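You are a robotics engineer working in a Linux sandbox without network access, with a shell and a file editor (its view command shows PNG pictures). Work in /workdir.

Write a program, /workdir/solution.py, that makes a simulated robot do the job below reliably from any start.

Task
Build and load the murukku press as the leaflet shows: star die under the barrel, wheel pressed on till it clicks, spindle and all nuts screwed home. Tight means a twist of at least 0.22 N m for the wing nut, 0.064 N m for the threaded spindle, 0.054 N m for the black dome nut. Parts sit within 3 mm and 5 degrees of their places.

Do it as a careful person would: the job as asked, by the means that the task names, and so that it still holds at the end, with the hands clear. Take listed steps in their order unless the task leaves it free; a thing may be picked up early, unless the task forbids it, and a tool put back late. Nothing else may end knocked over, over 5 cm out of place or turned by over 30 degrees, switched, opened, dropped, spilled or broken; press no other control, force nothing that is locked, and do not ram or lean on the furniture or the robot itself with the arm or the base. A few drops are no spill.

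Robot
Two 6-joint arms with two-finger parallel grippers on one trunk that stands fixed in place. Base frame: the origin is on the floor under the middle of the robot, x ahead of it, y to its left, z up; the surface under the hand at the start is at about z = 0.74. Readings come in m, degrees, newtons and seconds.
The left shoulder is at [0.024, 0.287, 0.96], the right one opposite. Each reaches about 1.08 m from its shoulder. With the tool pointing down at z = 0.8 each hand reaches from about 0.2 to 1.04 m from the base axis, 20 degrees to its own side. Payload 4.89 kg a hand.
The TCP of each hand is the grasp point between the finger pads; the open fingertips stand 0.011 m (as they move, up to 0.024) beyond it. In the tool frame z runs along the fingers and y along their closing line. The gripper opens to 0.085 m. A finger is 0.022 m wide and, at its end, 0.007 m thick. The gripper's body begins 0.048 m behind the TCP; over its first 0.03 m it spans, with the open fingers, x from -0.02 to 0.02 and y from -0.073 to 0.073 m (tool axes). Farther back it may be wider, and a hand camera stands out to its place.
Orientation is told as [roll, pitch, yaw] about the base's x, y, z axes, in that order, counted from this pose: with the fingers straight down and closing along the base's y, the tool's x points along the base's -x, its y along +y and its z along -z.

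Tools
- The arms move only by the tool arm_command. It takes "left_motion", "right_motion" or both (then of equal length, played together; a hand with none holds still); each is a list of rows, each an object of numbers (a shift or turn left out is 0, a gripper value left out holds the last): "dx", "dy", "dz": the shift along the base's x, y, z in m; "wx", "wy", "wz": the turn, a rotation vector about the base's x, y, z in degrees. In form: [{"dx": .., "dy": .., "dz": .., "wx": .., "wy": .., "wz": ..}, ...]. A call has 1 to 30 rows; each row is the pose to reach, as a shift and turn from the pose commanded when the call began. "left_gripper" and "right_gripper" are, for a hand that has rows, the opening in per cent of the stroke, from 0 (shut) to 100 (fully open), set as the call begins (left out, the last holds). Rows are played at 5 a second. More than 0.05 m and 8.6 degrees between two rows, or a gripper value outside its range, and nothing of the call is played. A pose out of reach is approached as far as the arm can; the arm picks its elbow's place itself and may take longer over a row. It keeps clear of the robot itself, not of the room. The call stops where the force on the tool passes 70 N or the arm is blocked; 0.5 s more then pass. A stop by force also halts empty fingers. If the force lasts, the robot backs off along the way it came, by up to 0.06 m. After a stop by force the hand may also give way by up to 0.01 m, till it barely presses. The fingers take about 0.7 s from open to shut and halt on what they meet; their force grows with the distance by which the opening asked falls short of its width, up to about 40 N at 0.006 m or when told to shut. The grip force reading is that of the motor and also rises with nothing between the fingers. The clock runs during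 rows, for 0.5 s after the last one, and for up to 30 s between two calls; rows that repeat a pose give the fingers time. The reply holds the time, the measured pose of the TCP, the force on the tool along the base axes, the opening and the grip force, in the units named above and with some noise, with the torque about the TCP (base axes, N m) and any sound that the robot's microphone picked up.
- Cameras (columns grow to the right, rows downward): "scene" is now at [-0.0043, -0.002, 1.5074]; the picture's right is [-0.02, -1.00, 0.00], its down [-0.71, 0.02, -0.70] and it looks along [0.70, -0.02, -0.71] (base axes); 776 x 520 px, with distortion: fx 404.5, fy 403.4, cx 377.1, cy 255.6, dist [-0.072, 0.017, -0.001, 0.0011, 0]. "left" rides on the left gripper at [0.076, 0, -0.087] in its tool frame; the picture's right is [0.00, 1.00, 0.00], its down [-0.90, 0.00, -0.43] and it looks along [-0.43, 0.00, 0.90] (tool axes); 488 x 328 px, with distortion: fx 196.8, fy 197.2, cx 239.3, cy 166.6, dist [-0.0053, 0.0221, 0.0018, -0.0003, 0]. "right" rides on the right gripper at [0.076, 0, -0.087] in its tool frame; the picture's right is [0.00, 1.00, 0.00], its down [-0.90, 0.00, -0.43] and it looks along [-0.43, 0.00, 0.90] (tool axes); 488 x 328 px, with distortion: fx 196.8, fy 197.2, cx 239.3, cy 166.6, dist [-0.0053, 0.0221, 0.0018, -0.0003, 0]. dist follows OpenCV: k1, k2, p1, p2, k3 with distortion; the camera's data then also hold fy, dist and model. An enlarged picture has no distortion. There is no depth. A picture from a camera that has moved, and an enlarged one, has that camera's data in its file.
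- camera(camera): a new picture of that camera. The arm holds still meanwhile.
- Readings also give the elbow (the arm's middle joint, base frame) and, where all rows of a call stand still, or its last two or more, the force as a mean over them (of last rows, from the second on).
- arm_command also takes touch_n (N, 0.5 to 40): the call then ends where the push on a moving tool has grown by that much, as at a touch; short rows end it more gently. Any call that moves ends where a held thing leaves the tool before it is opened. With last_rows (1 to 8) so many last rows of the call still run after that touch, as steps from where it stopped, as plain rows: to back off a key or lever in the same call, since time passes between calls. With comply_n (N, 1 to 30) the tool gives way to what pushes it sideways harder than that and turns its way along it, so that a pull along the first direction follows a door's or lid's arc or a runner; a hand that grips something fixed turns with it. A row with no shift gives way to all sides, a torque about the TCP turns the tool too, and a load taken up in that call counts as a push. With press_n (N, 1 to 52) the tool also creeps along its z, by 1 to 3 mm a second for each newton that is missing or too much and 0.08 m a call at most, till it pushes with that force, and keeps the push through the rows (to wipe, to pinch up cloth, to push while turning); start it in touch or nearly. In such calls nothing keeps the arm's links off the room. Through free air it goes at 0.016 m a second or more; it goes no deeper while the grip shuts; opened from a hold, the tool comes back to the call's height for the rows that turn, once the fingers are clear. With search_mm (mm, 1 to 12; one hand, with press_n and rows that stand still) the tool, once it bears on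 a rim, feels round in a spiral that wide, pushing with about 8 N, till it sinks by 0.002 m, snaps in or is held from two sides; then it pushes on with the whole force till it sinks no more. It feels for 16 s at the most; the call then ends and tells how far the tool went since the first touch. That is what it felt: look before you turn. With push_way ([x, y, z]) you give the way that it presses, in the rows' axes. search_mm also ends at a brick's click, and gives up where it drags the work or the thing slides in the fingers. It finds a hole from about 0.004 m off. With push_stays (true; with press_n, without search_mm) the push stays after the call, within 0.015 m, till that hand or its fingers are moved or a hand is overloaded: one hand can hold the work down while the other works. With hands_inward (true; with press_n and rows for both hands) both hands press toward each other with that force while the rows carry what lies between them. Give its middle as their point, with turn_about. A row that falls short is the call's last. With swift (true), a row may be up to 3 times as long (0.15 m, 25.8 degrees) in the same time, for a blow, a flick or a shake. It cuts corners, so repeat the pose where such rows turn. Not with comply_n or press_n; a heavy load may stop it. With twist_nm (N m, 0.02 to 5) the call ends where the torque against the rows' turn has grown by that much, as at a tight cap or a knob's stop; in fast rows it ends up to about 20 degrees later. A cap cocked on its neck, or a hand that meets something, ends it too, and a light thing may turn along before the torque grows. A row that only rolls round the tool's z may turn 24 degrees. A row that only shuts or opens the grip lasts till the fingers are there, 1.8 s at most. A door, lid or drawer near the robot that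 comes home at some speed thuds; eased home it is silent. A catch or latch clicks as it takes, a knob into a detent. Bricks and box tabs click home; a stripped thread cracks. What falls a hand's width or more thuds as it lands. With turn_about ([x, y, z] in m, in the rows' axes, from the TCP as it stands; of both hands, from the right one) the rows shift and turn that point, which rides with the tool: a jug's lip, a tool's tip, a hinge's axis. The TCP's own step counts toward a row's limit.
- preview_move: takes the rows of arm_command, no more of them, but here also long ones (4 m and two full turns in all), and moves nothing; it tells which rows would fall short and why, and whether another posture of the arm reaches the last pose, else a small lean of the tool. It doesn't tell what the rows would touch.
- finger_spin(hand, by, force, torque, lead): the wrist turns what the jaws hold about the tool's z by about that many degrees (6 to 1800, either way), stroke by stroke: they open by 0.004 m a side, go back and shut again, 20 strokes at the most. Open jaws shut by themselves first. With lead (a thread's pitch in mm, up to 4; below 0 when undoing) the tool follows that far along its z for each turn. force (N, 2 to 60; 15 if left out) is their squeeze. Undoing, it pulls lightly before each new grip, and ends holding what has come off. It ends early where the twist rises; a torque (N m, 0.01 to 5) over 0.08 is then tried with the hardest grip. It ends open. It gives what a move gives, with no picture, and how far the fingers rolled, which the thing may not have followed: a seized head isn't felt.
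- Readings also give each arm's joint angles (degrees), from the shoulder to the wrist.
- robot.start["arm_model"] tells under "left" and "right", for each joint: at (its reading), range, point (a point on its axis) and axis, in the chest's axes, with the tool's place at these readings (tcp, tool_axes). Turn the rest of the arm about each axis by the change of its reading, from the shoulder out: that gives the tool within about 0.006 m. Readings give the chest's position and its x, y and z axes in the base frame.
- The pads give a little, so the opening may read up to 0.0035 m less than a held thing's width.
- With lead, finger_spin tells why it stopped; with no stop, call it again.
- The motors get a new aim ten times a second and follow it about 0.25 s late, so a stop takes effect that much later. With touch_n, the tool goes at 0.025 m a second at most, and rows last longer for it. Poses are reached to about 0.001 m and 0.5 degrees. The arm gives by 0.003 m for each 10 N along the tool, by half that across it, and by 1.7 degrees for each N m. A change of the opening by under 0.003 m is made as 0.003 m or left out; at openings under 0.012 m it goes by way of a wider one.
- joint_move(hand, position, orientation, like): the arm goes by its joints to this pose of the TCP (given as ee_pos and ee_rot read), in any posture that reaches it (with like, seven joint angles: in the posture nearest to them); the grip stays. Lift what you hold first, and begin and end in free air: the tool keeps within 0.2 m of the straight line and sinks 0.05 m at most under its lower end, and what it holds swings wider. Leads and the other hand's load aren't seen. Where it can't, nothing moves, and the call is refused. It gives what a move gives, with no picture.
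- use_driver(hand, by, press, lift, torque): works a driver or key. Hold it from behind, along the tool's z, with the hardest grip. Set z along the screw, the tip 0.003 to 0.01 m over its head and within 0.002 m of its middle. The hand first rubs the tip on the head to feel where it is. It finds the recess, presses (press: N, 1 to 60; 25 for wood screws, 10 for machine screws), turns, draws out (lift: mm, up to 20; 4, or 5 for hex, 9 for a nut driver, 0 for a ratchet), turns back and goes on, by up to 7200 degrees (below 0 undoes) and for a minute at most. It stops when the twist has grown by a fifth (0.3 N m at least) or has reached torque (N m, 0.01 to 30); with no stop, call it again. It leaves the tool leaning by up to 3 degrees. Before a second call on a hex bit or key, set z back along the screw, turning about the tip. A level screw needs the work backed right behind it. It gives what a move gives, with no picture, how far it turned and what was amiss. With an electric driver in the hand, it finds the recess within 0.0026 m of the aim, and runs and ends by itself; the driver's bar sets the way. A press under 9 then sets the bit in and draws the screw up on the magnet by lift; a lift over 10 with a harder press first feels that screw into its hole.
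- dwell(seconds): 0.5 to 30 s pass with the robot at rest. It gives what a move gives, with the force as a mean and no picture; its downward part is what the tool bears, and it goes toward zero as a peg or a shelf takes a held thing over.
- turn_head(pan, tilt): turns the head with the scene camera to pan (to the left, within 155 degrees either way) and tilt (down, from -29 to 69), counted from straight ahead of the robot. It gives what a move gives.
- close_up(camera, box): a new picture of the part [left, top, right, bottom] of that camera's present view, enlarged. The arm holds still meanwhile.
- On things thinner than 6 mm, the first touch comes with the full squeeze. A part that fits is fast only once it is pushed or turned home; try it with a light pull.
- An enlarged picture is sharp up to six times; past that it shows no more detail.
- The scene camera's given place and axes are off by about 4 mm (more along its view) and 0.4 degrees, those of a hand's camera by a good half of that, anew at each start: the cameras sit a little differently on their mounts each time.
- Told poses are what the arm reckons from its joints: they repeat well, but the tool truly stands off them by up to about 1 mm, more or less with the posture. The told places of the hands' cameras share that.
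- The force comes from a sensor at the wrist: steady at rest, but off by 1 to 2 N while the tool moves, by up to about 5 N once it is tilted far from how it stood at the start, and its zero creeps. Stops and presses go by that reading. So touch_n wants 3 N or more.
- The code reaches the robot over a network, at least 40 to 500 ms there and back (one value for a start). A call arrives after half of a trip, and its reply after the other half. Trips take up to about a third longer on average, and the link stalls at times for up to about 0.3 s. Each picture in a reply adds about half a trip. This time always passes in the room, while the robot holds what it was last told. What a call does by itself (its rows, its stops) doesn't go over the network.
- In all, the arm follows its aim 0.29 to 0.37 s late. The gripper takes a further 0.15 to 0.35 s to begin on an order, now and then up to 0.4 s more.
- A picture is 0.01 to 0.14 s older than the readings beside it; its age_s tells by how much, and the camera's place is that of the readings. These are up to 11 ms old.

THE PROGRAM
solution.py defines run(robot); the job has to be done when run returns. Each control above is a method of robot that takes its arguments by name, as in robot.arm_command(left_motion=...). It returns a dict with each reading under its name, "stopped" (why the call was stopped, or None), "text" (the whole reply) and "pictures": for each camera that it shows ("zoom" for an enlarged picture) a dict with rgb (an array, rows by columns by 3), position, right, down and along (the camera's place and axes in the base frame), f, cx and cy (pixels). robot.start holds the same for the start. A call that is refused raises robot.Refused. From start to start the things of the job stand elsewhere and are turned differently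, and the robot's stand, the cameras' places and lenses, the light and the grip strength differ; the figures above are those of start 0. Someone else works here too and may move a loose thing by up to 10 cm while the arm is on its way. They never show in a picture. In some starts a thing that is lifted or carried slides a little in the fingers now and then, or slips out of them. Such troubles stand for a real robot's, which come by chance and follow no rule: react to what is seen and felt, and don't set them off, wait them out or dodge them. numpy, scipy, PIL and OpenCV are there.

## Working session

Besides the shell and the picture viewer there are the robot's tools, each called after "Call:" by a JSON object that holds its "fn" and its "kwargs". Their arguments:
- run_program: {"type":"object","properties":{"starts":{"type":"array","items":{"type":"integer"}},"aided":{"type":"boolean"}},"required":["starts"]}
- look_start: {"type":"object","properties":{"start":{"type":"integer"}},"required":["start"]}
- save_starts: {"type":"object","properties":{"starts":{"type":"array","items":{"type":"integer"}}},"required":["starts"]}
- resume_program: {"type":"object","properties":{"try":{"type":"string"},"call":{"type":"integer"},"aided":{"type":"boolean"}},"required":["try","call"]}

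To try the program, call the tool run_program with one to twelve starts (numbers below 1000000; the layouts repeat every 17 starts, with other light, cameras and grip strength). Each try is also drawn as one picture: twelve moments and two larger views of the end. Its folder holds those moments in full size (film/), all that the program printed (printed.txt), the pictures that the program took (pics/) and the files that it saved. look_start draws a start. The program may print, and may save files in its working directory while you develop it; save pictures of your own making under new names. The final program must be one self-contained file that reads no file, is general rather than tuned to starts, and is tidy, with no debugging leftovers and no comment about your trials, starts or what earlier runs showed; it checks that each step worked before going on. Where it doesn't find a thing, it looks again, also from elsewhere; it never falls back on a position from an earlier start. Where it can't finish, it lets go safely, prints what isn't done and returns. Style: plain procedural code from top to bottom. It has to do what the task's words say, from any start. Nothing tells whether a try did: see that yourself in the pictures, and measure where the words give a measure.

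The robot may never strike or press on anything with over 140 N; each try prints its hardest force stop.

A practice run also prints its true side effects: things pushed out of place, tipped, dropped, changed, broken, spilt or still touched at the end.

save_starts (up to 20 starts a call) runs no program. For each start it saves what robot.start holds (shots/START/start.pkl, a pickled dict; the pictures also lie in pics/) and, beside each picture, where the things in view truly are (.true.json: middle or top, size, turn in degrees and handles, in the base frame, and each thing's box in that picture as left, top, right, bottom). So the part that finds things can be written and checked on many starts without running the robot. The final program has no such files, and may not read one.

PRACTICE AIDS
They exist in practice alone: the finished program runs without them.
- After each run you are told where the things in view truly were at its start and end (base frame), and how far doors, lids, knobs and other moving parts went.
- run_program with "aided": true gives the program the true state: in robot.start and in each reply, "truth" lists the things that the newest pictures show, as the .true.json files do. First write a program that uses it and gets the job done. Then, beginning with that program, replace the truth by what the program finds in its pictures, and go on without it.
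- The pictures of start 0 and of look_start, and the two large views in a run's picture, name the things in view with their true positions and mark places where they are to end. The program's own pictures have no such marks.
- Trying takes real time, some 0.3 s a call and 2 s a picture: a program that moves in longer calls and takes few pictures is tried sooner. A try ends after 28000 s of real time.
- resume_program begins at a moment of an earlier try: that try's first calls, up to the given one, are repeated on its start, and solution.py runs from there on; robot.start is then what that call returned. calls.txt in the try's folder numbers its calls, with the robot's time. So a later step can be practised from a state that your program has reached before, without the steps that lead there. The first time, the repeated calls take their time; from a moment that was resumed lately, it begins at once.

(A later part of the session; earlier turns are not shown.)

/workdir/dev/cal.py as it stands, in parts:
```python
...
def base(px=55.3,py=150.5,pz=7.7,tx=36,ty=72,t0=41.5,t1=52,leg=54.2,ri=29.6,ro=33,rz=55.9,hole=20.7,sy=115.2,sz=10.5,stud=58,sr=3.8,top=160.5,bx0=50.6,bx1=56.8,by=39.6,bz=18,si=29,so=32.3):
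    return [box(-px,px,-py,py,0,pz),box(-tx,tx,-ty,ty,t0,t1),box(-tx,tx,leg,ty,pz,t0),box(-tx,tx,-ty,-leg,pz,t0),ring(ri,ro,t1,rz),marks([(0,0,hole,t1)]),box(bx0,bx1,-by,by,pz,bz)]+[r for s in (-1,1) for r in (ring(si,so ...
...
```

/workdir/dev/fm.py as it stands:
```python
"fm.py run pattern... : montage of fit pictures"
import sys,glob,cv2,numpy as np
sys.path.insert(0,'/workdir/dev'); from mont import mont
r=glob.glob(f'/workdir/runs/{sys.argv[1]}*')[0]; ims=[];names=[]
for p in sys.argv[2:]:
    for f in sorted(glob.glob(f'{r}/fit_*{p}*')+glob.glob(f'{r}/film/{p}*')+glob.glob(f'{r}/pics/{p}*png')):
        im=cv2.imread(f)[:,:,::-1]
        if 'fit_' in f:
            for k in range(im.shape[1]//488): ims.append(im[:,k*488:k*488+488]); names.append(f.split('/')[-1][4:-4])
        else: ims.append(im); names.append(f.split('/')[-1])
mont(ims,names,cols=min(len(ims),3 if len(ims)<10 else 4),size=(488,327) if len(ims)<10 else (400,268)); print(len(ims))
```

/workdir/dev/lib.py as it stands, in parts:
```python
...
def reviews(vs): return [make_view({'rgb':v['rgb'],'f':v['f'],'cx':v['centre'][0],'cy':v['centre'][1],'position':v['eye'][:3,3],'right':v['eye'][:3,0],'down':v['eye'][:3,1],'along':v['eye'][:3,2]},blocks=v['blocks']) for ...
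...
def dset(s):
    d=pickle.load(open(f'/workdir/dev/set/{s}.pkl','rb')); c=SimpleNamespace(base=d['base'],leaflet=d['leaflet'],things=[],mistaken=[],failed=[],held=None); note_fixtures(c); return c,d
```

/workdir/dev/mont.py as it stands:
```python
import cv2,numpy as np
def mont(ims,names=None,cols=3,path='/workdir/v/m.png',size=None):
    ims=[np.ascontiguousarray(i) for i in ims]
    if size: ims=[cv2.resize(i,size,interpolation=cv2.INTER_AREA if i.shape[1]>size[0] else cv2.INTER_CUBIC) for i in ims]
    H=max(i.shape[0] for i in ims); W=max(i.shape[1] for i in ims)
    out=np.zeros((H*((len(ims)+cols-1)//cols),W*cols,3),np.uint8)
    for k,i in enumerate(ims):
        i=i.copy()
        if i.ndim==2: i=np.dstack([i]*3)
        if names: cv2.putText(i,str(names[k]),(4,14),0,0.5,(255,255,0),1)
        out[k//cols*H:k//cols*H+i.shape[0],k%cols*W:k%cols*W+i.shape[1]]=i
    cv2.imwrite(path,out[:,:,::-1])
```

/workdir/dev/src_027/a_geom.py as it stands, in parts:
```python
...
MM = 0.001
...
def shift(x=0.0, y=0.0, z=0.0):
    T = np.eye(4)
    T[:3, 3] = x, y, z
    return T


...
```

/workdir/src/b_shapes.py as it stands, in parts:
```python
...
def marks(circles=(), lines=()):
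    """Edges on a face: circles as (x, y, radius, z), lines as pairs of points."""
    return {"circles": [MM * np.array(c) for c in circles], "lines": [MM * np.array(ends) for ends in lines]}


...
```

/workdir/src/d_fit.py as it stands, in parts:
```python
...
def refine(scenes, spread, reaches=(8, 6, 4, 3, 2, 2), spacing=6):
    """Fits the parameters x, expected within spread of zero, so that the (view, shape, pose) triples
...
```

Call:
{"fn": "run_program", "kwargs": {"starts": [35,45,43,39]}}

```text
start 35: the program ran to its end; ended at 450 s after 172 calls; force stops 0; side effects: none; picture: runs/029_start35/film.png
truly, at the start (base frame, m): catch pan middle [0.688, 0.488, 0.766], turned -94.0 degrees; brass star die middle [0.653, 0.02, 0.758], turned -73.0 degrees; spare steel die middle [0.749, 0.275, 0.758], turned 8.0 degrees; spare steel die middle [0.719, -0.393, 0.754], turned 90.0 degrees; brass barrel middle [0.928, 0.533, 0.764], turned 173.0 degrees; dough log middle [0.758, 0.112, 0.77], turned -177.0 degrees; piston middle [0.666, 0.195, 0.77], turned 13.0 degrees; green bridge bar middle [0.815, 0.345, 0.773], turned -90.0 degrees; pillar sleeve middle [0.915, -0.16, 0.794], turned -90.0 degrees; thick washer middle [0.835, -0.16, 0.763], turned -90.0 degrees; pillar sleeve middle [0.915, -0.215, 0.794], turned -90.0 degrees; thick washer middle [0.835, -0.215, 0.763], turned -90.0 degrees; wing nut middle [0.904, -0.261, 0.76], turned -22.0 degrees; wing nut middle [0.687, -0.138, 0.76], turned -161.0 degrees; threaded spindle middle [0.819, -0.271, 0.763], turned -38.0 degrees; red hand wheel middle [0.829, -0.388, 0.759], turned 167.0 degrees
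truly, at the end (base frame, m): catch pan middle [0.851, 0.05, 0.775], turned -91.0 degrees; brass star die middle [0.653, 0.02, 0.758], turned -73.0 degrees; spare steel die middle [0.849, 0.171, 0.769], turned 85.0 degrees; spare steel die middle [0.856, -0.066, 0.766], turned 111.0 degrees; brass barrel middle [0.928, 0.533, 0.764], turned 173.0 degrees; dough log middle [0.73, 0.155, 0.77], turned -177.0 degrees; piston middle [0.666, 0.195, 0.77], turned 13.0 degrees; green bridge bar middle [0.815, 0.345, 0.773], turned -90.0 degrees; pillar sleeve middle [0.915, -0.16, 0.794], turned -90.0 degrees; thick washer middle [0.835, -0.16, 0.763], turned -90.0 degrees; pillar sleeve middle [0.915, -0.215, 0.794], turned -90.0 degrees; thick washer middle [0.835, -0.215, 0.763], turned -90.0 degrees; wing nut middle [0.904, -0.261, 0.76], turned -22.0 degrees; wing nut middle [0.687, -0.138, 0.76], turned -161.0 degrees; threaded spindle middle [0.819, -0.271, 0.763], turned -38.0 degrees; red hand wheel middle [0.829, -0.388, 0.759], turned 167.0 degrees
STOP steel die there is no way to take the steel die

start 45: the program ran to its end; ended at 1728 s after 718 calls; force stops 0; side effects: none; picture: runs/029_start45/film.png
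truly, at the start (base frame, m): catch pan middle [0.521, 0.413, 0.767], turned 159.0 degrees; brass star die middle [0.53, 0.3, 0.758], turned -90.0 degrees; spare steel die middle [0.508, -0.017, 0.758], turned 155.0 degrees; spare steel die middle [0.568, -0.108, 0.758], turned -97.0 degrees; brass barrel middle [0.658, 0.472, 0.783], turned 54.0 degrees; dough log middle [0.719, 0.359, 0.77], turned 95.0 degrees; piston middle [0.531, 0.133, 0.77], turned 145.0 degrees; green bridge bar middle [0.665, 0.345, 0.773], turned -90.0 degrees; pillar sleeve middle [0.765, -0.16, 0.794], turned -90.0 degrees; thick washer middle [0.685, -0.16, 0.763], turned -90.0 degrees; pillar sleeve middle [0.765, -0.215, 0.794], turned -90.0 degrees; thick washer middle [0.685, -0.215, 0.763], turned -90.0 degrees; wing nut middle [0.734, -0.229, 0.76], turned 82.0 degrees; wing nut middle [0.519, -0.252, 0.76], turned 22.0 degrees; threaded spindle middle [0.814, -0.253, 0.76], turned 11.0 degrees; red hand wheel middle [0.635, -0.358, 0.761], turned -107.0 degrees
truly, at the end (base frame, m): catch pan middle [0.702, 0.051, 0.775], turned -90.0 degrees; brass star die middle [0.705, 0.05, 0.81], turned -90.0 degrees; spare steel die middle [0.705, 0.165, 0.766], turned 90.0 degrees; spare steel die middle [0.706, -0.067, 0.766], turned -102.0 degrees; brass barrel middle [0.705, 0.049, 0.838], turned 54.0 degrees; dough log middle [0.704, 0.049, 0.825], turned 93.0 degrees; piston middle [0.706, 0.049, 0.861], turned 142.0 degrees; green bridge bar middle [0.705, 0.05, 0.899], turned -90.0 degrees; pillar sleeve middle [0.705, 0.107, 0.846], turned -87.0 degrees; thick washer middle [0.705, 0.108, 0.901], turned -97.0 degrees; pillar sleeve middle [0.706, -0.008, 0.846], turned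 -87.0 degrees; thick washer middle [0.705, -0.009, 0.901], turned -134.0 degrees; wing nut middle [0.705, -0.008, 0.912], turned 153.0 degrees; wing nut middle [0.705, 0.108, 0.912], turned 123.0 degrees; threaded spindle middle [0.705, 0.05, 0.928], turned -51.0 degrees; red hand wheel middle [0.705, 0.05, 0.961], turned -102.0 degrees
DONE

start 43: the program ran to its end; ended at 1801 s after 774 calls; force stops 0; side effects: none; picture: runs/029_start43/film.png
truly, at the start (base frame, m): catch pan middle [0.54, 0.452, 0.767], turned 117.0 degrees; brass star die middle [0.583, 0.068, 0.758], turned -136.0 degrees; spare steel die middle [0.482, 0.044, 0.758], turned 32.0 degrees; spare steel die middle [0.524, -0.386, 0.756], turned 26.0 degrees; brass barrel middle [0.541, 0.308, 0.783], turned 136.0 degrees; dough log middle [0.792, 0.355, 0.77], turned -108.0 degrees; piston middle [0.711, 0.496, 0.765], turned 15.0 degrees; green bridge bar middle [0.665, 0.345, 0.773], turned -90.0 degrees; pillar sleeve middle [0.765, -0.16, 0.794], turned -90.0 degrees; thick washer middle [0.685, -0.16, 0.763], turned -90.0 degrees; pillar sleeve middle [0.765, -0.215, 0.794], turned -90.0 degrees; thick washer middle [0.685, -0.215, 0.763], turned -90.0 degrees; wing nut middle [0.795, -0.005, 0.76], turned -178.0 degrees; wing nut middle [0.701, -0.31, 0.76], turned 121.0 degrees; threaded spindle middle [0.784, -0.281, 0.763], turned -22.0 degrees; red hand wheel middle [0.49, -0.135, 0.761], turned 144.0 degrees
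truly, at the end (base frame, m): catch pan middle [0.702, 0.05, 0.775], turned -90.0 degrees; brass star die middle [0.706, 0.05, 0.81], turned -146.0 degrees; spare steel die middle [0.706, 0.166, 0.766], turned 89.0 degrees; spare steel die middle [0.705, -0.066, 0.766], turned 73.0 degrees; brass barrel middle [0.706, 0.051, 0.838], turned 136.0 degrees; dough log middle [0.707, 0.05, 0.825], turned -122.0 degrees; piston middle [0.707, 0.051, 0.861], turned 2.0 degrees; green bridge bar middle [0.704, 0.05, 0.899], turned -90.0 degrees; pillar sleeve middle [0.706, 0.108, 0.846], turned -88.0 degrees; thick washer middle [0.705, 0.108, 0.901], turned -89.0 degrees; pillar sleeve middle [0.705, -0.008, 0.846], turned -87.0 degrees; wing nut middle [0.705, -0.008, 0.912], turned -31.0 degrees; wing nut middle [0.705, 0.108, 0.912], turned -16.0 degrees; threaded spindle middle [0.704, 0.05, 0.928], turned -27.0 degrees; red hand wheel middle [0.704, 0.05, 0.961], turned 150.0 degrees; black dome nut middle [0.704, 0.05, 0.979], turned -156.0 degrees
DONE

start 39: the program ran to its end; ended at 1550 s after 613 calls; force stops 0; side effects: none; picture: runs/029_start39/film.png
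truly, at the start (base frame, m): catch pan middle [0.655, 0.491, 0.765], turned 71.0 degrees; brass star die middle [0.579, 0.323, 0.758], turned 16.0 degrees; spare steel die middle [0.642, 0.012, 0.758], turned -2.0 degrees; spare steel die middle [0.596, -0.337, 0.758], turned 138.0 degrees; brass barrel middle [0.884, 0.254, 0.783], turned -109.0 degrees; dough log middle [0.657, 0.205, 0.77], turned 130.0 degrees; piston middle [0.864, 0.339, 0.77], turned -120.0 degrees; green bridge bar middle [0.765, 0.345, 0.773], turned -90.0 degrees; pillar sleeve middle [0.865, -0.16, 0.794], turned -90.0 degrees; thick washer middle [0.785, -0.16, 0.763], turned -90.0 degrees; pillar sleeve middle [0.865, -0.215, 0.794], turned -90.0 degrees; thick washer middle [0.785, -0.215, 0.763], turned -90.0 degrees; wing nut middle [0.904, -0.224, 0.76], turned -113.0 degrees; wing nut middle [0.566, -0.257, 0.75], turned 140.0 degrees; threaded spindle middle [0.895, -0.103, 0.763], turned -87.0 degrees; red hand wheel middle [0.717, -0.322, 0.761], turned 29.0 degrees
truly, at the end (base frame, m): catch pan middle [0.802, 0.05, 0.775], turned -90.0 degrees; brass star die middle [0.806, 0.05, 0.81], turned 16.0 degrees; spare steel die middle [0.805, 0.166, 0.766], turned 90.0 degrees; spare steel die middle [0.805, -0.066, 0.766], turned 126.0 degrees; brass barrel middle [0.806, 0.05, 0.838], turned -109.0 degrees; dough log middle [0.807, 0.05, 0.825], turned 137.0 degrees; piston middle [0.806, 0.05, 0.861], turned -120.0 degrees; green bridge bar middle [0.805, 0.05, 0.899], turned -90.0 degrees; pillar sleeve middle [0.806, 0.108, 0.846], turned -88.0 degrees; thick washer middle [0.805, 0.108, 0.901], turned -82.0 degrees; pillar sleeve middle [0.805, -0.008, 0.846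], turned -87.0 degrees; thick washer middle [0.805, -0.008, 0.901], turned -88.0 degrees; wing nut middle [0.805, -0.008, 0.912], turned -25.0 degrees; wing nut middle [0.805, 0.108, 0.912], turned -60.0 degrees; threaded spindle middle [0.805, 0.05, 0.928], turned -94.0 degrees; red hand wheel middle [0.805, 0.05, 0.961], turned 30.0 degrees
DONE
```

```bash
cd /workdir; for r in 35 45 43 39; do echo "--- $r"; grep -h "TROUBLE\|setdown\|press \[\|put_aside\|search_mm" runs/029_start$r/log.txt | sed 's/  */ /g' | cut -c1-165; done; W=200 dev/lg 029_start35 "===== steel" | tail -32
```

```text
--- 35
[48|108s] setdown plan dough right 0.00 [-97. 61.6 42.3] tilt 179.9 dir -42 yaw -150 -> [-125. 105. 42.4] tilt 180.0 dir -29 yaw -150 part [-125. 105. 0.] tilt 0.0 d
[118|266s] TROUBLE the arm was stopped on its way (stopped in row 18 (left hand): the held thing left the tool; the commanded pose is now the measured one)
[149|341s] press [ -8. 120. 26.] tilt 0.1 dir 138 yaw 0
[158|378s] TROUBLE there is no way to take the steel die
[162|395s] TROUBLE there is no way to take the steel die
[166|413s] TROUBLE there is no way to take the steel die
[170|431s] TROUBLE there is no way to take the steel die
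--- 45
[97|210s] TROUBLE the arm was stopped on its way (stopped in row 7 (left hand): the held thing left the tool; the commanded pose is now the measured one)
[331|700s] TROUBLE the arm was stopped on its way (stopped in row 2 (right hand): the held thing left the tool; the commanded pose is now the measured one)
[361|776s] TROUBLE the arm was stopped on its way (stopped in row 3 (left hand): the held thing left the tool; the commanded pose is now the measured one)
[403|853s] setdown plan wing nut right 5.36 [-181.8 -311.5 25.2] tilt 150.8 dir 111 yaw -68 -> [-168.9 -350.7 21.6] tilt 120.0 dir -150 yaw -150 part [-185. -360. 0.
[481|1046s] setdown plan wing nut right 4.68 [ 42.8 -280.5 25. ] tilt 141.5 dir 173 yaw 170 -> [-199.9 -351.4 24.8] tilt 130.0 dir -30 yaw 150 part [-185. -360. 0.] 
[556|1220s] setdown plan spindle right 2.51 [ 90.6 -321.4 32.3] tilt 142.9 dir 47 yaw -141 -> [-177. 176.6 29.3] tilt 131.9 dir 40 yaw -140 part [-118. 225.8 5.3] ti
[580|1296s] TROUBLE the spindle has slid in the fingers
[651|1483s] setdown plan dome nut right 7.69 [-222.6 -485.8 10.7] tilt 119.9 dir 60 yaw 60 -> [-143.4 -114.9 29.1] tilt 150.0 dir 140 yaw -40 part [-148.5 -110.5 10.
[666|1550s] setdown plan dome nut left 4.18 [-167.9 -93.4 23.9] tilt 128.6 dir -40 yaw 140 -> [-200. -208.8 25.9] tilt 140.0 dir 90 yaw 90 part [-200. -195. 0.] tilt
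--- 43
[53|118s] TROUBLE the catch pan has slid in the fingers
[90|195s] TROUBLE the steel die isn't where it was
[161|364s] TROUBLE the arm was stopped on its way (stopped in row 4 (right hand): the held thing left the tool; the commanded pose is now the measured one)
[188|432s] TROUBLE the arm was stopped on its way (stopped in row 5 (right hand): the held thing left the tool; the commanded pose is now the measured one)
[351|766s] > arm l 3 {'press_n': 8, 'search_mm': 5, 'push_way': [0, 0, -1]} [ -1.4 -1.2 162.1] [ 0.9 1. -90.1] F [ 1.1 0.7 -1.4] T [-0.11 0.01 -0.01] w 30.0 44.0 the
[404|874s] setdown plan wing nut right 4.68 [ 8.7 -352.5 26.4] tilt 141.1 dir -148 yaw -149 -> [-199.9 96.4 24.8] tilt 130.0 dir 30 yaw -150 part [-185. 105. 0.] til
[426|927s] TROUBLE the arm was stopped on its way (stopped in row 20 (left hand): the held thing left the tool; the commanded pose is now the measured one)
[460|994s] > arm r 3 {'press_n': 8, 'search_mm': 5, 'push_way': [0, 0, -1]} [ -2.2 57. 184.4] [ -0.1 0.9 -164.9] F [0.8 0.9 1.2] T [-0.03 0.05 -0.03] w 16.0 43.6 the
[514|1134s] setdown plan wing nut right 1.18 [ 94.4 -61.1 27.3] tilt 160.0 dir 110 yaw 110 -> [ -87.8 -360.6 28.5] tilt 160.7 dir 161 yaw 158 part [ -87.4 -366.3 8.9
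[528|1168s] setdown plan wing nut right 4.35 [-106.5 -347.8 23.8] tilt 129.6 dir -41 yaw -43 -> [-140. 74.6 27.6] tilt 140.0 dir 90 yaw -90 part [-140. 90. 0.] tilt 
[550|1218s] TROUBLE the arm was stopped on its way (stopped in row 10 (left hand): the held thing left the tool; the commanded pose is now the measured one)
[584|1281s] > arm r 3 {'press_n': 8, 'search_mm': 5, 'push_way': [0, 0, -1]} [ -1.4 -58.5 185.2] [ 0.6 -0.3 -175.3] F [-0.8 -0.5 0.8] T [0.04 0.08 0.02] w 16.0 43.6 
[637|1418s] setdown plan spindle right 2.76 [ 74.9 -303.5 30.7] tilt 137.3 dir -81 yaw -80 -> [-175.8 212.5 30.3] tilt 137.0 dir -40 yaw -40 part [-118.1 164.1 5.2] 
[722|1652s] TROUBLE the fingers met something on their way to the dome nut
[731|1667s] TROUBLE the fingers met something on their way to the dome nut
--- 39
[270|604s] TROUBLE the fingers don't hold the washer
[322|720s] setdown plan wing nut right 2.17 [-248.4 -306.1 14.2] tilt 179.9 dir 111 yaw -170 -> [-185.4 101.6 29.2] tilt 159.7 dir -102 yaw -83 part [-177.4 98.7 8.5
[326|746s] TROUBLE the fingers don't hold the wing nut
[332|753s] setdown plan wing nut left 2.60 [-241.9 -310.9 20.8] tilt 165.0 dir 10 yaw 100 -> [-181. 110.2 32. ] tilt 168.1 dir -151 yaw -174 part [-177.4 98.7 8.5] t
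[347|806s] setdown plan wing nut left 4.15 [-198.4 117.8 23.7] tilt 129.4 dir -39 yaw 139 -> [-185. -75.4 27.6] tilt 140.0 dir 90 yaw 90 part [-185. -60. 0.] tilt 0.
[422|1002s] setdown plan wing nut right 4.17 [ 82. -265.7 21.7] tilt 123.9 dir -23 yaw -23 -> [-192.1 -357.4 28.9] tilt 145.0 dir 60 yaw -120 part [-185. -345. 0.] t
[497|1198s] setdown plan spindle right 3.50 [ 104.1 -143.9 33. ] tilt 177.6 dir 36 yaw -146 -> [-167.2 205.2 33.1] tilt 177.9 dir 139 yaw -40 part [-118.1 164.1 5.4]
[92|210s] locate pick die [-135.8 -441.4 -3. ] tilt 17.8 dir -90 yaw -50 share 0.69 moved 0.5mm 0.1deg 0.1s
[93|210s] > arm r 12 {'touch_n': 5} [-136.8 -449.2 21. ] [ 7.4 16.5 -65.2] F [0. 1. 0.3] T [-0.13 0.02 0.01] w 69.2 0.1 
[94|213s] > arm r 1 {'gripper': 0.0} [-136.8 -449.3 21.1] [ 7.4 16.5 -65.2] F [0.5 0.9 0.5] T [-0.11 0.08 0.03] w 55.7 29.2 
[98|220s] slid 0.0 0.80 0.80
[98|220s] base off [-0.3 -0.48 -0.03]
[100|223s] > arm r 5 {'touch_n': 4} [ -0.2 -116.2 34.4] [ 0. 0.3 -45.2] F [-0.8 0.8 -0.6] T [-0.07 -0.04 0.01] w 55.7 28.6 
[101|224s] > arm r 1 {'gripper': 73.515} [ -0.2 -116.2 34.5] [ 0. 0.3 -45.2] F [-0.4 0.3 0.3] T [-0.05 -0.05 0.01] w 62.9 0.0 
[106|235s] locate seated die [ 1.1 -116.2 7.7] tilt 0.3 dir -129 yaw -30 share 0.71 moved 1.4mm 0.3deg 0.3s
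[106|235s] seated? steel die share 0.71 colour 0.92 brass 0.00 [ 1.12 -0.76 -0.18] 0.3
[106|235s] ===== steel die
[111|246s] locate inspect die [-106.3 224.6 -0.2] tilt 0.2 dir -117 yaw 0 share 0.69 moved 0.6mm 0.2deg 0.4s
[111|246s] locate inspect die [-106.3 224.6 -0.1] tilt 0.1 dir 138 yaw 0 share 0.69 moved 0.1mm 0.0deg 0.2s
[111|246s] plan left 0.68 [-106.3 224.6 25.2] tilt 179.9 dir -42 yaw 144 -> [ -0. 115.5 33.3] tilt 180.0 dir -29 yaw -135
[113|254s] locate pick die [-106.1 224.4 -0.2] tilt 0.1 dir 145 yaw -81 share 0.62 moved 0.3mm 0.0deg 0.1s
[114|254s] > arm l 12 {'touch_n': 5} [-105.6 224.5 25.5] [ 0.1 0.2 -36.4] F [ 0.5 -0.2 0.5] T [0.01 0.07 0.01] w 70.5 0.1 
[115|257s] > arm l 1 {'gripper': 0.0} [-105.5 224.4 25.7] [ -0.2 0. -36.4] F [0.5 0.1 0.3] T [-0.02 0.08 0. ] w 55.3 29.0 
[118|261s] > arm l 21 {} [ 0.9 115.4 141.7] [ 0.2 0.2 45. ] F [ 0. 0. -0.1] T [-0.03 0.01 0.01] w 30.0 1.7 heard: thud stopped in row 18 (left hand): the held thing left the tool
[118|266s] TROUBLE the arm was stopped on its way (stopped in row 18 (left hand): the held thing left the tool; the commanded pose is now the measured one)
[120|269s] > arm l 11 {'touch_n': 4} [-154.5 360.3 24.2] [ -0.1 0.2 -15.3] F [-0.2 0.1 1. ] T [-0.03 -0.04 0.02] w 0.0 21.6 
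[121|272s] > arm l 1 {'gripper': 73.515} [-154.5 360.2 24.4] [ -0.1 0.2 -15.3] F [ 0.1 -0.1 1. ] T [0. 0.01 0.01] w 62.9 0.1 
[126|279s] locate inspect die [-162.9 361. -2. ] tilt 0.1 dir 116 yaw -60 share 0.01 moved 8.1mm 0.0deg 0.4s
[149|341s] press [ -8. 120. 26.] tilt 0.1 dir 138 yaw 0
[154|355s] locate inspect die [ -5.8 121.4 17.8] tilt 1.4 dir 107 yaw 0 share 0.41 moved 18.0mm 1.4deg 0.3s
[154|355s] locate inspect die [ -5.2 120.1 23.8] tilt 173.2 dir 137 yaw -130 share 0.67 moved 4.7mm 174.9deg 18.5s
[158|378s] locate inspect die [ -4.9 120.1 23.2] tilt 172.8 dir 140 yaw 176 share 0.60 moved 23.3mm 172.8deg 0.3s
[158|378s] TROUBLE there is no way to take the steel die
[162|395s] locate inspect die [ -5.3 120. 24.2] tilt 173.7 dir 137 yaw 175 share 0.71 moved 24.3mm 173.6deg 0.7s
[162|395s] TROUBLE there is no way to take the steel die
[166|413s] locate inspect die [ -5.3 120.1 24.2] tilt 173.8 dir 141 yaw 175 share 0.70 moved 24.3mm 173.8deg 0.3s
[166|413s] TROUBLE there is no way to take the steel die
[170|431s] locate inspect die [ -5.1 120. 23.5] tilt 173.9 dir 137 yaw 174 share 0.68 moved 23.6mm 173.8deg 0.3s
[170|431s] TROUBLE there is no way to take the steel die
```

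```bash
cd /workdir && python3 dev/fm.py 029_start35 0154_*inspect 0170*inspect
```

```text
6
```

View /workdir/v/m.png

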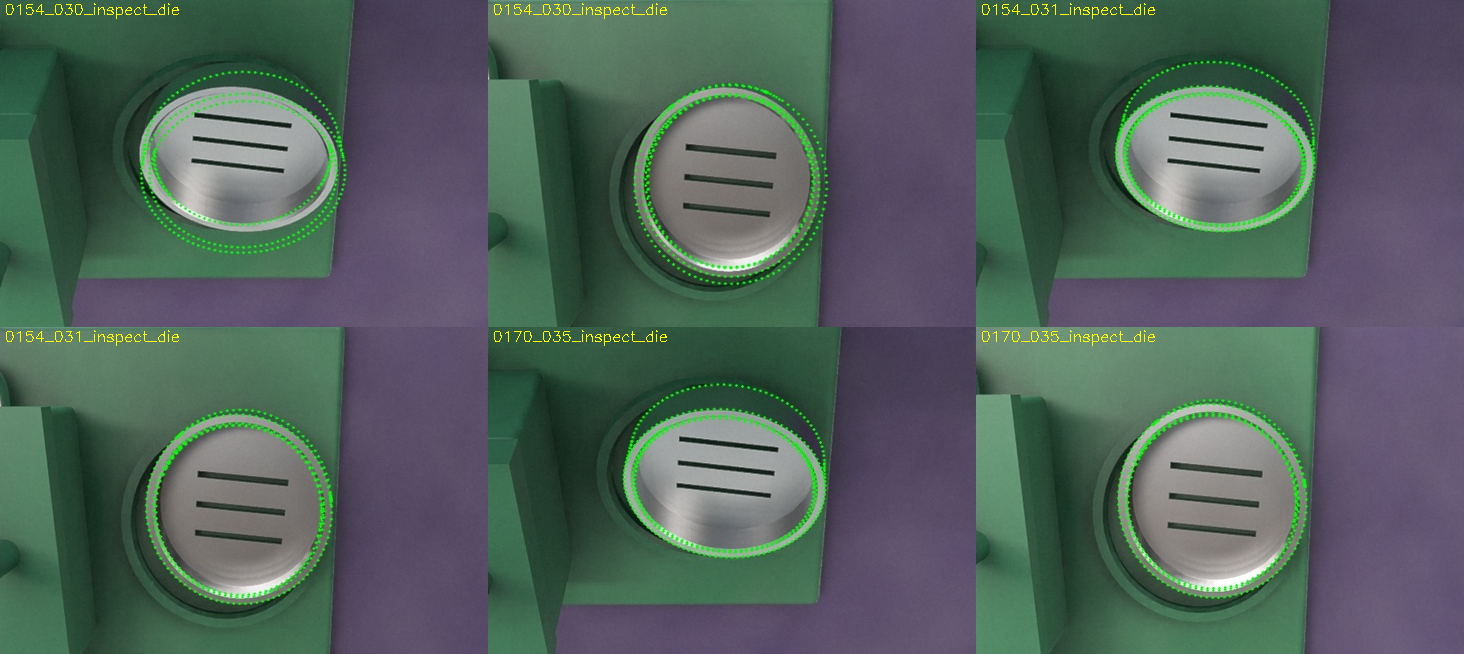

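```bash
cd /workdir && W=190 dev/lg 029_start39 | awk -F'[][|]' '($2>=262 && $2<=283) || ($2>=322 && $2<=337)' | grep -v "base off"; echo; W=190 dev/lg 029_start43 | awk -F'[][|]' '($2>=716 && $2<=740)'; python3 dev/fm.py 029_start43 072*dome 073*dome
```

```text
[262|567s] locate inspect washer [ -19.9 -209.6 9.9] tilt 0.8 dir -157 yaw 0 share 0.74 moved 10.2mm 0.8deg 0.2s
[262|567s] plan left 1.03 [ -21.9 -208.1 38. ] tilt 174.7 dir -37 yaw 135 -> [ -1.7 59.7 176.1] tilt 175.0 dir -45 yaw 135
[265|594s] > arm l 1 {} [ -25.8 -204.8 83.1] [ 0.8 -5.2 -44.8] F [-0.4 0.2 0.1] T [-0.05 -0.04 0.01] w 34.0 0.0 
[266|594s] locate pick washer [ -20.5 -210. 9.9] tilt 0.8 dir -157 yaw 0 share 0.69 moved 0.7mm 0.0deg 0.1s
[267|594s] > arm l 12 {'touch_n': 5} [ -23.1 -208.6 38.3] [ 0.8 -5.2 -45.3] F [ 0. -0.3 0.7] T [0.03 0.01 0. ] w 34.0 0.2 
[268|598s] > arm l 9 {'touch_n': 3} [ -22.1 -208.5 33.3] [ 0.8 -5.2 -45.3] F [ 0.1 -0.5 0.5] T [0.05 0.03 0.01] w 34.0 0.1 
[270|602s] > arm l 1 {'gripper': 0.0} [ -22. -207.9 37.2] [ 0.8 -5.2 -45.3] F [-1.5 -0.2 5.5] T [ 0.1 0.06 -0.01] w 0.0 26.0 
[270|604s] TROUBLE the fingers don't hold the washer
[271|604s] > arm l 1 {'gripper': 31.92} [ -21.9 -207.9 37.3] [ 0.8 -5.2 -45.3] F [ 0. -1.2 -0.2] T [0.14 0. 0. ] w 26.9 0.1 
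[274|614s] > arm l 1 {} [-385.4 500.7 367.8] [0. 0.1 0. ] F [ 0.6 -0.7 0.5] T [ 0.08 0.08 -0.01] w 26.9 0.1 
[278|622s] locate inspect washer [ -19.3 -209.3 9.8] tilt 0.9 dir -147 yaw 0 share 0.75 moved 10.1mm 0.9deg 0.2s
[278|622s] plan left 1.17 [ -21.9 -208.9 37.9] tilt 174.4 dir -8 yaw 165 -> [ -2.3 58.6 176.1] tilt 175.0 dir -15 yaw 165
[281|646s] locate pick washer [ -19.4 -209.7 9.8] tilt 0.9 dir -148 yaw 0 share 0.71 moved 0.4mm 0.0deg 0.1s
[282|646s] > arm l 12 {'touch_n': 5} [ -22.2 -209.5 38.3] [ 0.6 -5.6 -15.1] F [-0.5 0.7 0.2] T [-0.13 -0.06 0. ] w 34.0 0.1 
[283|649s] > arm l 9 {'touch_n': 3} [ -22.1 -209.6 32.6] [ 0.6 -5.6 -15.1] F [ 0.5 -0.7 0.6] T [0.08 0.09 0.01] w 34.0 0.0 
[322|720s] locate inspect wing nut [-243.6 -315.2 -5.7] tilt 80.5 dir 55 yaw 142 share 0.54 moved 9.5mm 80.5deg 3.4s
[322|720s] setdown plan wing nut right 2.17 [-248.4 -306.1 14.2] tilt 179.9 dir 111 yaw -170 -> [-185.4 101.6 29.2] tilt 159.7 dir -102 yaw -83 part [-177.4 98.7 8.5] tilt 89.9 dir 140 yaw -
[324|741s] locate pick wing nut [-243.1 -314.5 -5.7] tilt 80.5 dir 56 yaw 142 share 0.59 moved 0.8mm 0.2deg 0.1s
[325|741s] > arm r 12 {'touch_n': 5} [-248.2 -305.6 14.6] [ 0.1 0.1 10. ] F [0.1 0.5 0.2] T [-0.04 0.03 0.03] w 44.9 0.1 
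[326|744s] > arm r 1 {'gripper': 0.0} [-247.8 -305.4 16.8] [ 0.2 -0.1 10. ] F [-0.5 1.1 5.7] T [-0.01 0. 0.01] w 16.7 33.8 
[326|746s] TROUBLE the fingers don't hold the wing nut
[327|746s] > arm r 1 {'gripper': 44.63} [-247.7 -305.4 17. ] [ 0.1 0.1 10. ] F [-0.2 0.2 -0.1] T [-0.04 -0.01 0.02] w 38.4 0.2 
[332|753s] locate inspect wing nut [-244.3 -318.1 -4.5] tilt 83.2 dir 53 yaw 141 share 0.67 moved 13.5mm 83.2deg 4.1s
[332|753s] setdown plan wing nut left 2.60 [-241.9 -310.9 20.8] tilt 165.0 dir 10 yaw 100 -> [-181. 110.2 32. ] tilt 168.1 dir -151 yaw -174 part [-177.4 98.7 8.5] tilt 89.9 dir 140 yaw -130
[335|784s] locate pick wing nut [-245.4 -318.4 -4.5] tilt 83.2 dir 52 yaw 140 share 0.66 moved 1.2mm 0.8deg 0.1s
[336|784s] > arm l 12 {'touch_n': 5} [-242.8 -310.6 20.8] [ 15.1 -0.2 -80.8] F [ 0.3 -0.1 0.2] T [0. 0.06 0.04] w 44.5 0.1 
[337|787s] > arm l 1 {'gripper': 0.0} [-242.9 -310.7 20.8] [ 15.1 -0.2 -80.8] F [ 0.2 -0.4 0.3] T [0.03 0.03 0.04] w 30.9 33.9 

[717|1639s] locate inspect dome nut [ 124.2 -271.9 -12. ] tilt 0.1 dir 43 yaw 0 share 0.67 moved 0.7mm 0.0deg 1.5s
[717|1639s] locate inspect dome nut [ 124.2 -271.9 -12. ] tilt 0.1 dir 31 yaw 0 share 0.67 moved 0.1mm 0.0deg 0.1s
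[717|1639s] plan right 0.90 [ 124.3 -271.9 16. ] tilt 179.9 dir -149 yaw -165 -> [ 0. 0. 251.9] tilt 180.0 dir 106 yaw -165
[719|1646s] locate pick dome nut [ 124. -272.2 -12. ] tilt 0.1 dir 34 yaw 0 share 0.57 moved 0.4mm 0.0deg 0.1s
[720|1646s] > arm r 12 {'touch_n': 5} [ 123.6 -273.1 22.6] [ 0.1 0. 15.1] F [-0.6 -0.2 1.8] T [ 0.05 -0.03 -0.01] w 35.6 0.6 stopped in row 12 (right hand): TOUCH
[721|1649s] > arm r 4 {'touch_n': 5} [ 123.5 -273.1 22.6] [ 0. 0. 15.2] F [-0.5 0.1 1.2] T [-0.01 -0.03 0. ] w 35.6 0.3 stopped in row 3 (right hand): TOUCH
[722|1652s] TROUBLE the fingers met something on their way to the dome nut
[726|1655s] locate inspect dome nut [ 124.2 -272. -12.1] tilt 0.5 dir 67 yaw 0 share 0.62 moved 0.4mm 0.4deg 1.4s
[726|1655s] locate inspect dome nut [ 124.2 -271.9 -12.1] tilt 0.1 dir 31 yaw 0 share 0.61 moved 0.1mm 0.0deg 0.1s
[726|1655s] plan right 0.91 [ 124.3 -271.9 15.9] tilt 179.9 dir -149 yaw 165 -> [ 0. 0. 251.9] tilt 180.0 dir 106 yaw 165
[728|1660s] locate pick dome nut [ 124.1 -272.1 -12. ] tilt 0.1 dir 30 yaw 0 share 0.61 moved 0.3mm 0.0deg 0.1s
[729|1660s] > arm r 12 {'touch_n': 5} [ 124.1 -272. 22.6] [ 0. 0.1 -15.2] F [-1.4 0.1 1.5] T [-0.08 -0.15 0. ] w 36.1 0.7 stopped in row 12 (right hand): TOUCH
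[730|1664s] > arm r 4 {'touch_n': 5} [ 124.1 -271.9 22.6] [ 0. 0.1 -15.2] F [-1.4 -0.1 1.6] T [-0.03 -0.12 -0.01] w 36.1 0.6 stopped in row 3 (right hand): TOUCH
[731|1667s] TROUBLE the fingers met something on their way to the dome nut
[735|1670s] locate inspect dome nut [ 123.7 -272. -11.1] tilt 0.4 dir -3 yaw 0 share 0.65 moved 1.0mm 0.3deg 1.5s
[735|1670s] locate inspect dome nut [ 123.7 -272. -11. ] tilt 0.1 dir 31 yaw 0 share 0.64 moved 0.9mm 0.0deg 0.1s
[735|1670s] plan right 2.52 [ 118.8 -272. 16.2] tilt 155.1 dir -0 yaw -180 -> [ -5. 0. 251.7] tilt 155.0 dir 0 yaw 180
[737|1678s] locate pick dome nut [ 124.1 -272.3 -11.5] tilt 0.1 dir 25 yaw 0 share 0.51 moved 0.5mm 0.0deg 0.1s
[738|1678s] > arm r 12 {'touch_n': 5} [ 119. -272.3 16.4] [ 0.1 -24.9 0.1] F [-0.5 1.1 0.6] T [-0.15 -0.02 -0.06] w 35.6 0.1 
[739|1681s] > arm r 1 {'gripper': 0.0} [ 119. -272.2 16.3] [ 0.1 -24.9 0.1] F [-0.6 1.1 0.6] T [-0.15 -0.01 -0.06] w 22.1 43.8 
10
```

```bash
cd /workdir && W=180 dev/lg 029_start45 | awk -F'[][|]' '($2>=300 && $2<=392)' | grep -v "base off\|locate seated"
```

```text
[300|643s] > arm l 1 {} [ -18. -209.6 83.4] [ -0.7 0.7 -59.7] F [0. 0.3 0.1] T [-0.05 0. 0.01] w 33.7 0.1 
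[301|644s] locate pick washer [ -20.6 -209.4 9.9] tilt 0.9 dir -23 yaw 0 share 0.72 moved 0.4mm 0.0deg 0.1s
[302|644s] > arm l 12 {'touch_n': 5} [ -19.6 -209.6 38.8] [ -0.7 0.7 -59.7] F [0.6 0. 0.3] T [-0.02 0.06 0.01] w 33.7 0.2 
[303|647s] > arm l 9 {'touch_n': 3} [ -19.4 -209.6 32.6] [ -0.7 0.7 -59.7] F [0.1 0.5 0.2] T [-0.08 0. 0.02] w 33.7 0.0 
[305|650s] > arm l 1 {'gripper': 0.0} [ -19.4 -209.6 34.1] [ -0.7 0.7 -59.7] F [0.5 0.4 0.8] T [-0.1 0.01 0. ] w 19.0 37.5 
[309|657s] slid 0.0 0.65 0.65
[311|660s] > arm l 6 {'touch_n': 4} [ 0.2 58.1 177.7] [ 0. -0.1 -59.8] F [ 0.1 -0.2 0.3] T [ 0.03 -0.01 0.01] w 19.0 37.6 
[312|662s] > arm l 1 {'gripper': 31.92} [ 0.2 58.1 177.8] [ 0. -0.1 -59.8] F [-0.2 0. 0.4] T [-0.01 -0.03 0.01] w 27.5 0.2 
[317|669s] seated? washer share 0.71 colour 0.96 brass 0.00 [-0.38 -0.44 0.41] 1.8
[317|669s] ===== washer
[322|679s] locate inspect washer [ -20.5 -264.7 9.7] tilt 0.3 dir -77 yaw -0 share 0.69 moved 10.2mm 0.2deg 0.2s
[322|679s] plan right 0.74 [ -20.5 -264.9 38. ] tilt 179.7 dir 103 yaw -165 -> [ -0. -58. 176.2] tilt 180.0 dir 95 yaw -165
[324|689s] locate pick washer [ -20.5 -264.4 9.7] tilt 0.3 dir -76 yaw -0 share 0.60 moved 0.3mm 0.0deg 0.1s
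[325|689s] > arm r 12 {'touch_n': 5} [ -19.6 -264.7 38.1] [ 0.3 -0.1 15.1] F [-0.2 0. -0.1] T [0.01 0. 0. ] w 33.7 0.1 
[326|693s] > arm r 9 {'touch_n': 3} [ -19.4 -264.9 33. ] [ 0.3 -0.1 15.1] F [ 0.3 -0.3 0.5] T [0.07 0.05 0. ] w 33.7 0.1 
[328|696s] > arm r 1 {'gripper': 0.0} [ -19.6 -264.9 34.1] [ 0.3 -0.1 15.1] F [ 0.2 -0.3 0.4] T [0.04 0.03 0. ] w 19.0 37.7 
[331|700s] > arm r 9 {} [ -16. -223.2 103. ] [ 0.1 -0.1 15.1] F [-0.3 -0.2 -0.4] T [ 0.04 -0.05 -0.04] w 0.0 30.4 stopped in row 2 (right hand): the held thing left the tool
[331|700s] TROUBLE the arm was stopped on its way (stopped in row 2 (right hand): the held thing left the tool; the commanded pose is now the measured one)
[332|700s] > arm r 1 {'gripper': 31.92} [ -15.8 -223. 103.1] [ 0.2 -0.1 15.1] F [ 0.2 -0.5 0.4] T [ 0.08 0.02 -0.03] w 26.9 0.0 
[351|751s] locate inspect washer [ -28.2 -240.7 -0.8] tilt 1.2 dir -174 yaw -0 share 0.69 moved 0.4mm 1.1deg 0.2s
[351|751s] locate inspect washer [ -28.3 -240.7 -0.6] tilt 0.1 dir -128 yaw -0 share 0.69 moved 0.2mm 0.0deg 0.1s
[351|751s] plan left 0.96 [ -28.3 -240.8 27.7] tilt 179.9 dir 52 yaw 120 -> [ -0. -58. 176.2] tilt 180.0 dir 95 yaw 120
[354|765s] locate pick washer [ -28.5 -241.1 -0.5] tilt 0.1 dir -129 yaw -0 share 0.71 moved 0.4mm 0.0deg 0.1s
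[355|765s] > arm l 12 {'touch_n': 5} [ -27.7 -240.9 27.8] [ 0. 0.2 -60. ] F [0.4 0.1 0.5] T [-0.01 0.04 0. ] w 34.0 0.0 
[356|768s] > arm l 9 {'touch_n': 3} [ -27.7 -240.8 22.8] [ 0. 0.2 -60. ] F [ 0.3 -0.1 1.1] T [0.01 0.03 0. ] w 34.0 0.1 
[358|772s] > arm l 1 {'gripper': 0.0} [ -27.9 -240.7 24.2] [ 0. 0.2 -60. ] F [0.2 0.4 1. ] T [-0.08 0.02 0.01] w 20.1 37.8 
[361|775s] > arm l 8 {} [ -18.8 -182.1 112.2] [ 0. 0. -60.] F [ 0.2 0.1 -0.5] T [-0.01 0.02 0. ] w 0.0 28.9 stopped in row 3 (left hand): the held thing left the tool
[361|776s] TROUBLE the arm was stopped on its way (stopped in row 3 (left hand): the held thing left the tool; the commanded pose is now the measured one)
[362|776s] > arm l 1 {'gripper': 31.92} [ -19.1 -182. 111.9] [ 0. 0.1 -60. ] F [ 0.1 0.3 -0.2] T [-0.05 -0.01 0.02] w 26.9 0.0 
[380|817s] locate inspect washer [ 12.8 -186.2 -1. ] tilt 1.0 dir -151 yaw -0 share 0.68 moved 1.7mm 0.9deg 0.2s
[380|817s] locate inspect washer [ 12.9 -186.2 -1.2] tilt 0.1 dir -128 yaw -0 share 0.68 moved 0.9mm 0.0deg 0.1s
[380|817s] plan right 0.98 [ 12.9 -186.3 27.5] tilt 179.9 dir 52 yaw -165 -> [ -0. -58. 176.2] tilt 180.0 dir 95 yaw -165
[382|824s] locate pick washer [ 12.4 -186. -0.7] tilt 0.1 dir -128 yaw -0 share 0.59 moved 0.6mm 0.0deg 0.0s
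[383|824s] > arm r 12 {'touch_n': 5} [ 13.1 -185.9 27.8] [-0.2 -0.1 14.9] F [-0.4 0.4 0.5] T [-0.05 -0.08 0.03] w 34.3 0.0 
[384|827s] > arm r 9 {'touch_n': 3} [ 12.8 -185.9 22.7] [-0.1 -0.1 14.9] F [ 0.1 -0.3 1.9] T [0.05 0.05 0.02] w 34.3 0.3 
[386|830s] > arm r 1 {'gripper': 0.0} [ 12.8 -185.7 23.9] [-0.1 -0.1 14.9] F [-0.3 0.7 1.6] T [0.04 0.03 0. ] w 19.7 37.3 
[390|836s] slid 0.0 0.69 0.69
[392|839s] > arm r 6 {'touch_n': 4} [ 0.7 -57.9 183.5] [-0.2 -0.1 15.4] F [-0.3 0.1 0. ] T [ 0.02 -0.07 0. ] w 19.7 37.4 stopped in row 6 (right hand): TOUCH
```

```bash
cd /workdir && cat > /tmp/bd.py <<'EOF'
exec(open('/workdir/dev/lib.py').read())
def board(x0,x1,y0,y1): return [marks(lines=[((x0,y0,0),(x1,y0,0)),((x1,y0,0),(x1,y1,0)),((x1,y1,0),(x0,y1,0)),((x0,y1,0),(x0,y0,0))])]
for s in (1,3,5,8,9,10,14,16):
    c,d=dset(s); V=reviews(d['survey'])
    out=[]
    for k,(a,b) in enumerate((((-228,-400,0),(-228,400,0)),((105,-400,0),(105,400,0)),((-200,-427,0),(90,-427,0)),((-200,427,0),(90,427,0)))):
        ax=X if k<2 else Y
        x,sh=refine(lambda x:[(v,[marks(lines=[(a,b)])],c.base@shift(*ax*x[0]*MM)) for v in V],[6],(12,9,6,4,3,2))
        out.append(round(float(np.dot(a,ax)+x[0]),1))
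    print(s,c.base[:3,3].round(3),out)
EOF
OMP_NUM_THREADS=1 python3 /tmp/bd.py
```

```text
1 [0.855 0.051 0.755] [-229.5, 107.9, -427.3, 426.5]
3 [ 0.754 -0.     0.753] [-230.0, 104.7, -426.5, 429.3]
5 [0.805 0.05  0.752] [-230.1, 104.7, -425.9, 429.4]
8 [0.706 0.05  0.753] [-229.6, 105.4, -430.0, 429.6]
9 [0.705 0.05  0.752] [-229.6, 105.2, -428.9, 429.3]
10 [0.705 0.101 0.752] [-226.1, 104.8, -428.6, 429.1]
14 [ 0.756 -0.1    0.752] [-225.8, 104.8, -428.5, 429.1]
16 [0.855 0.    0.752] [-229.6, 105.4, -429.2, 429.5]
```

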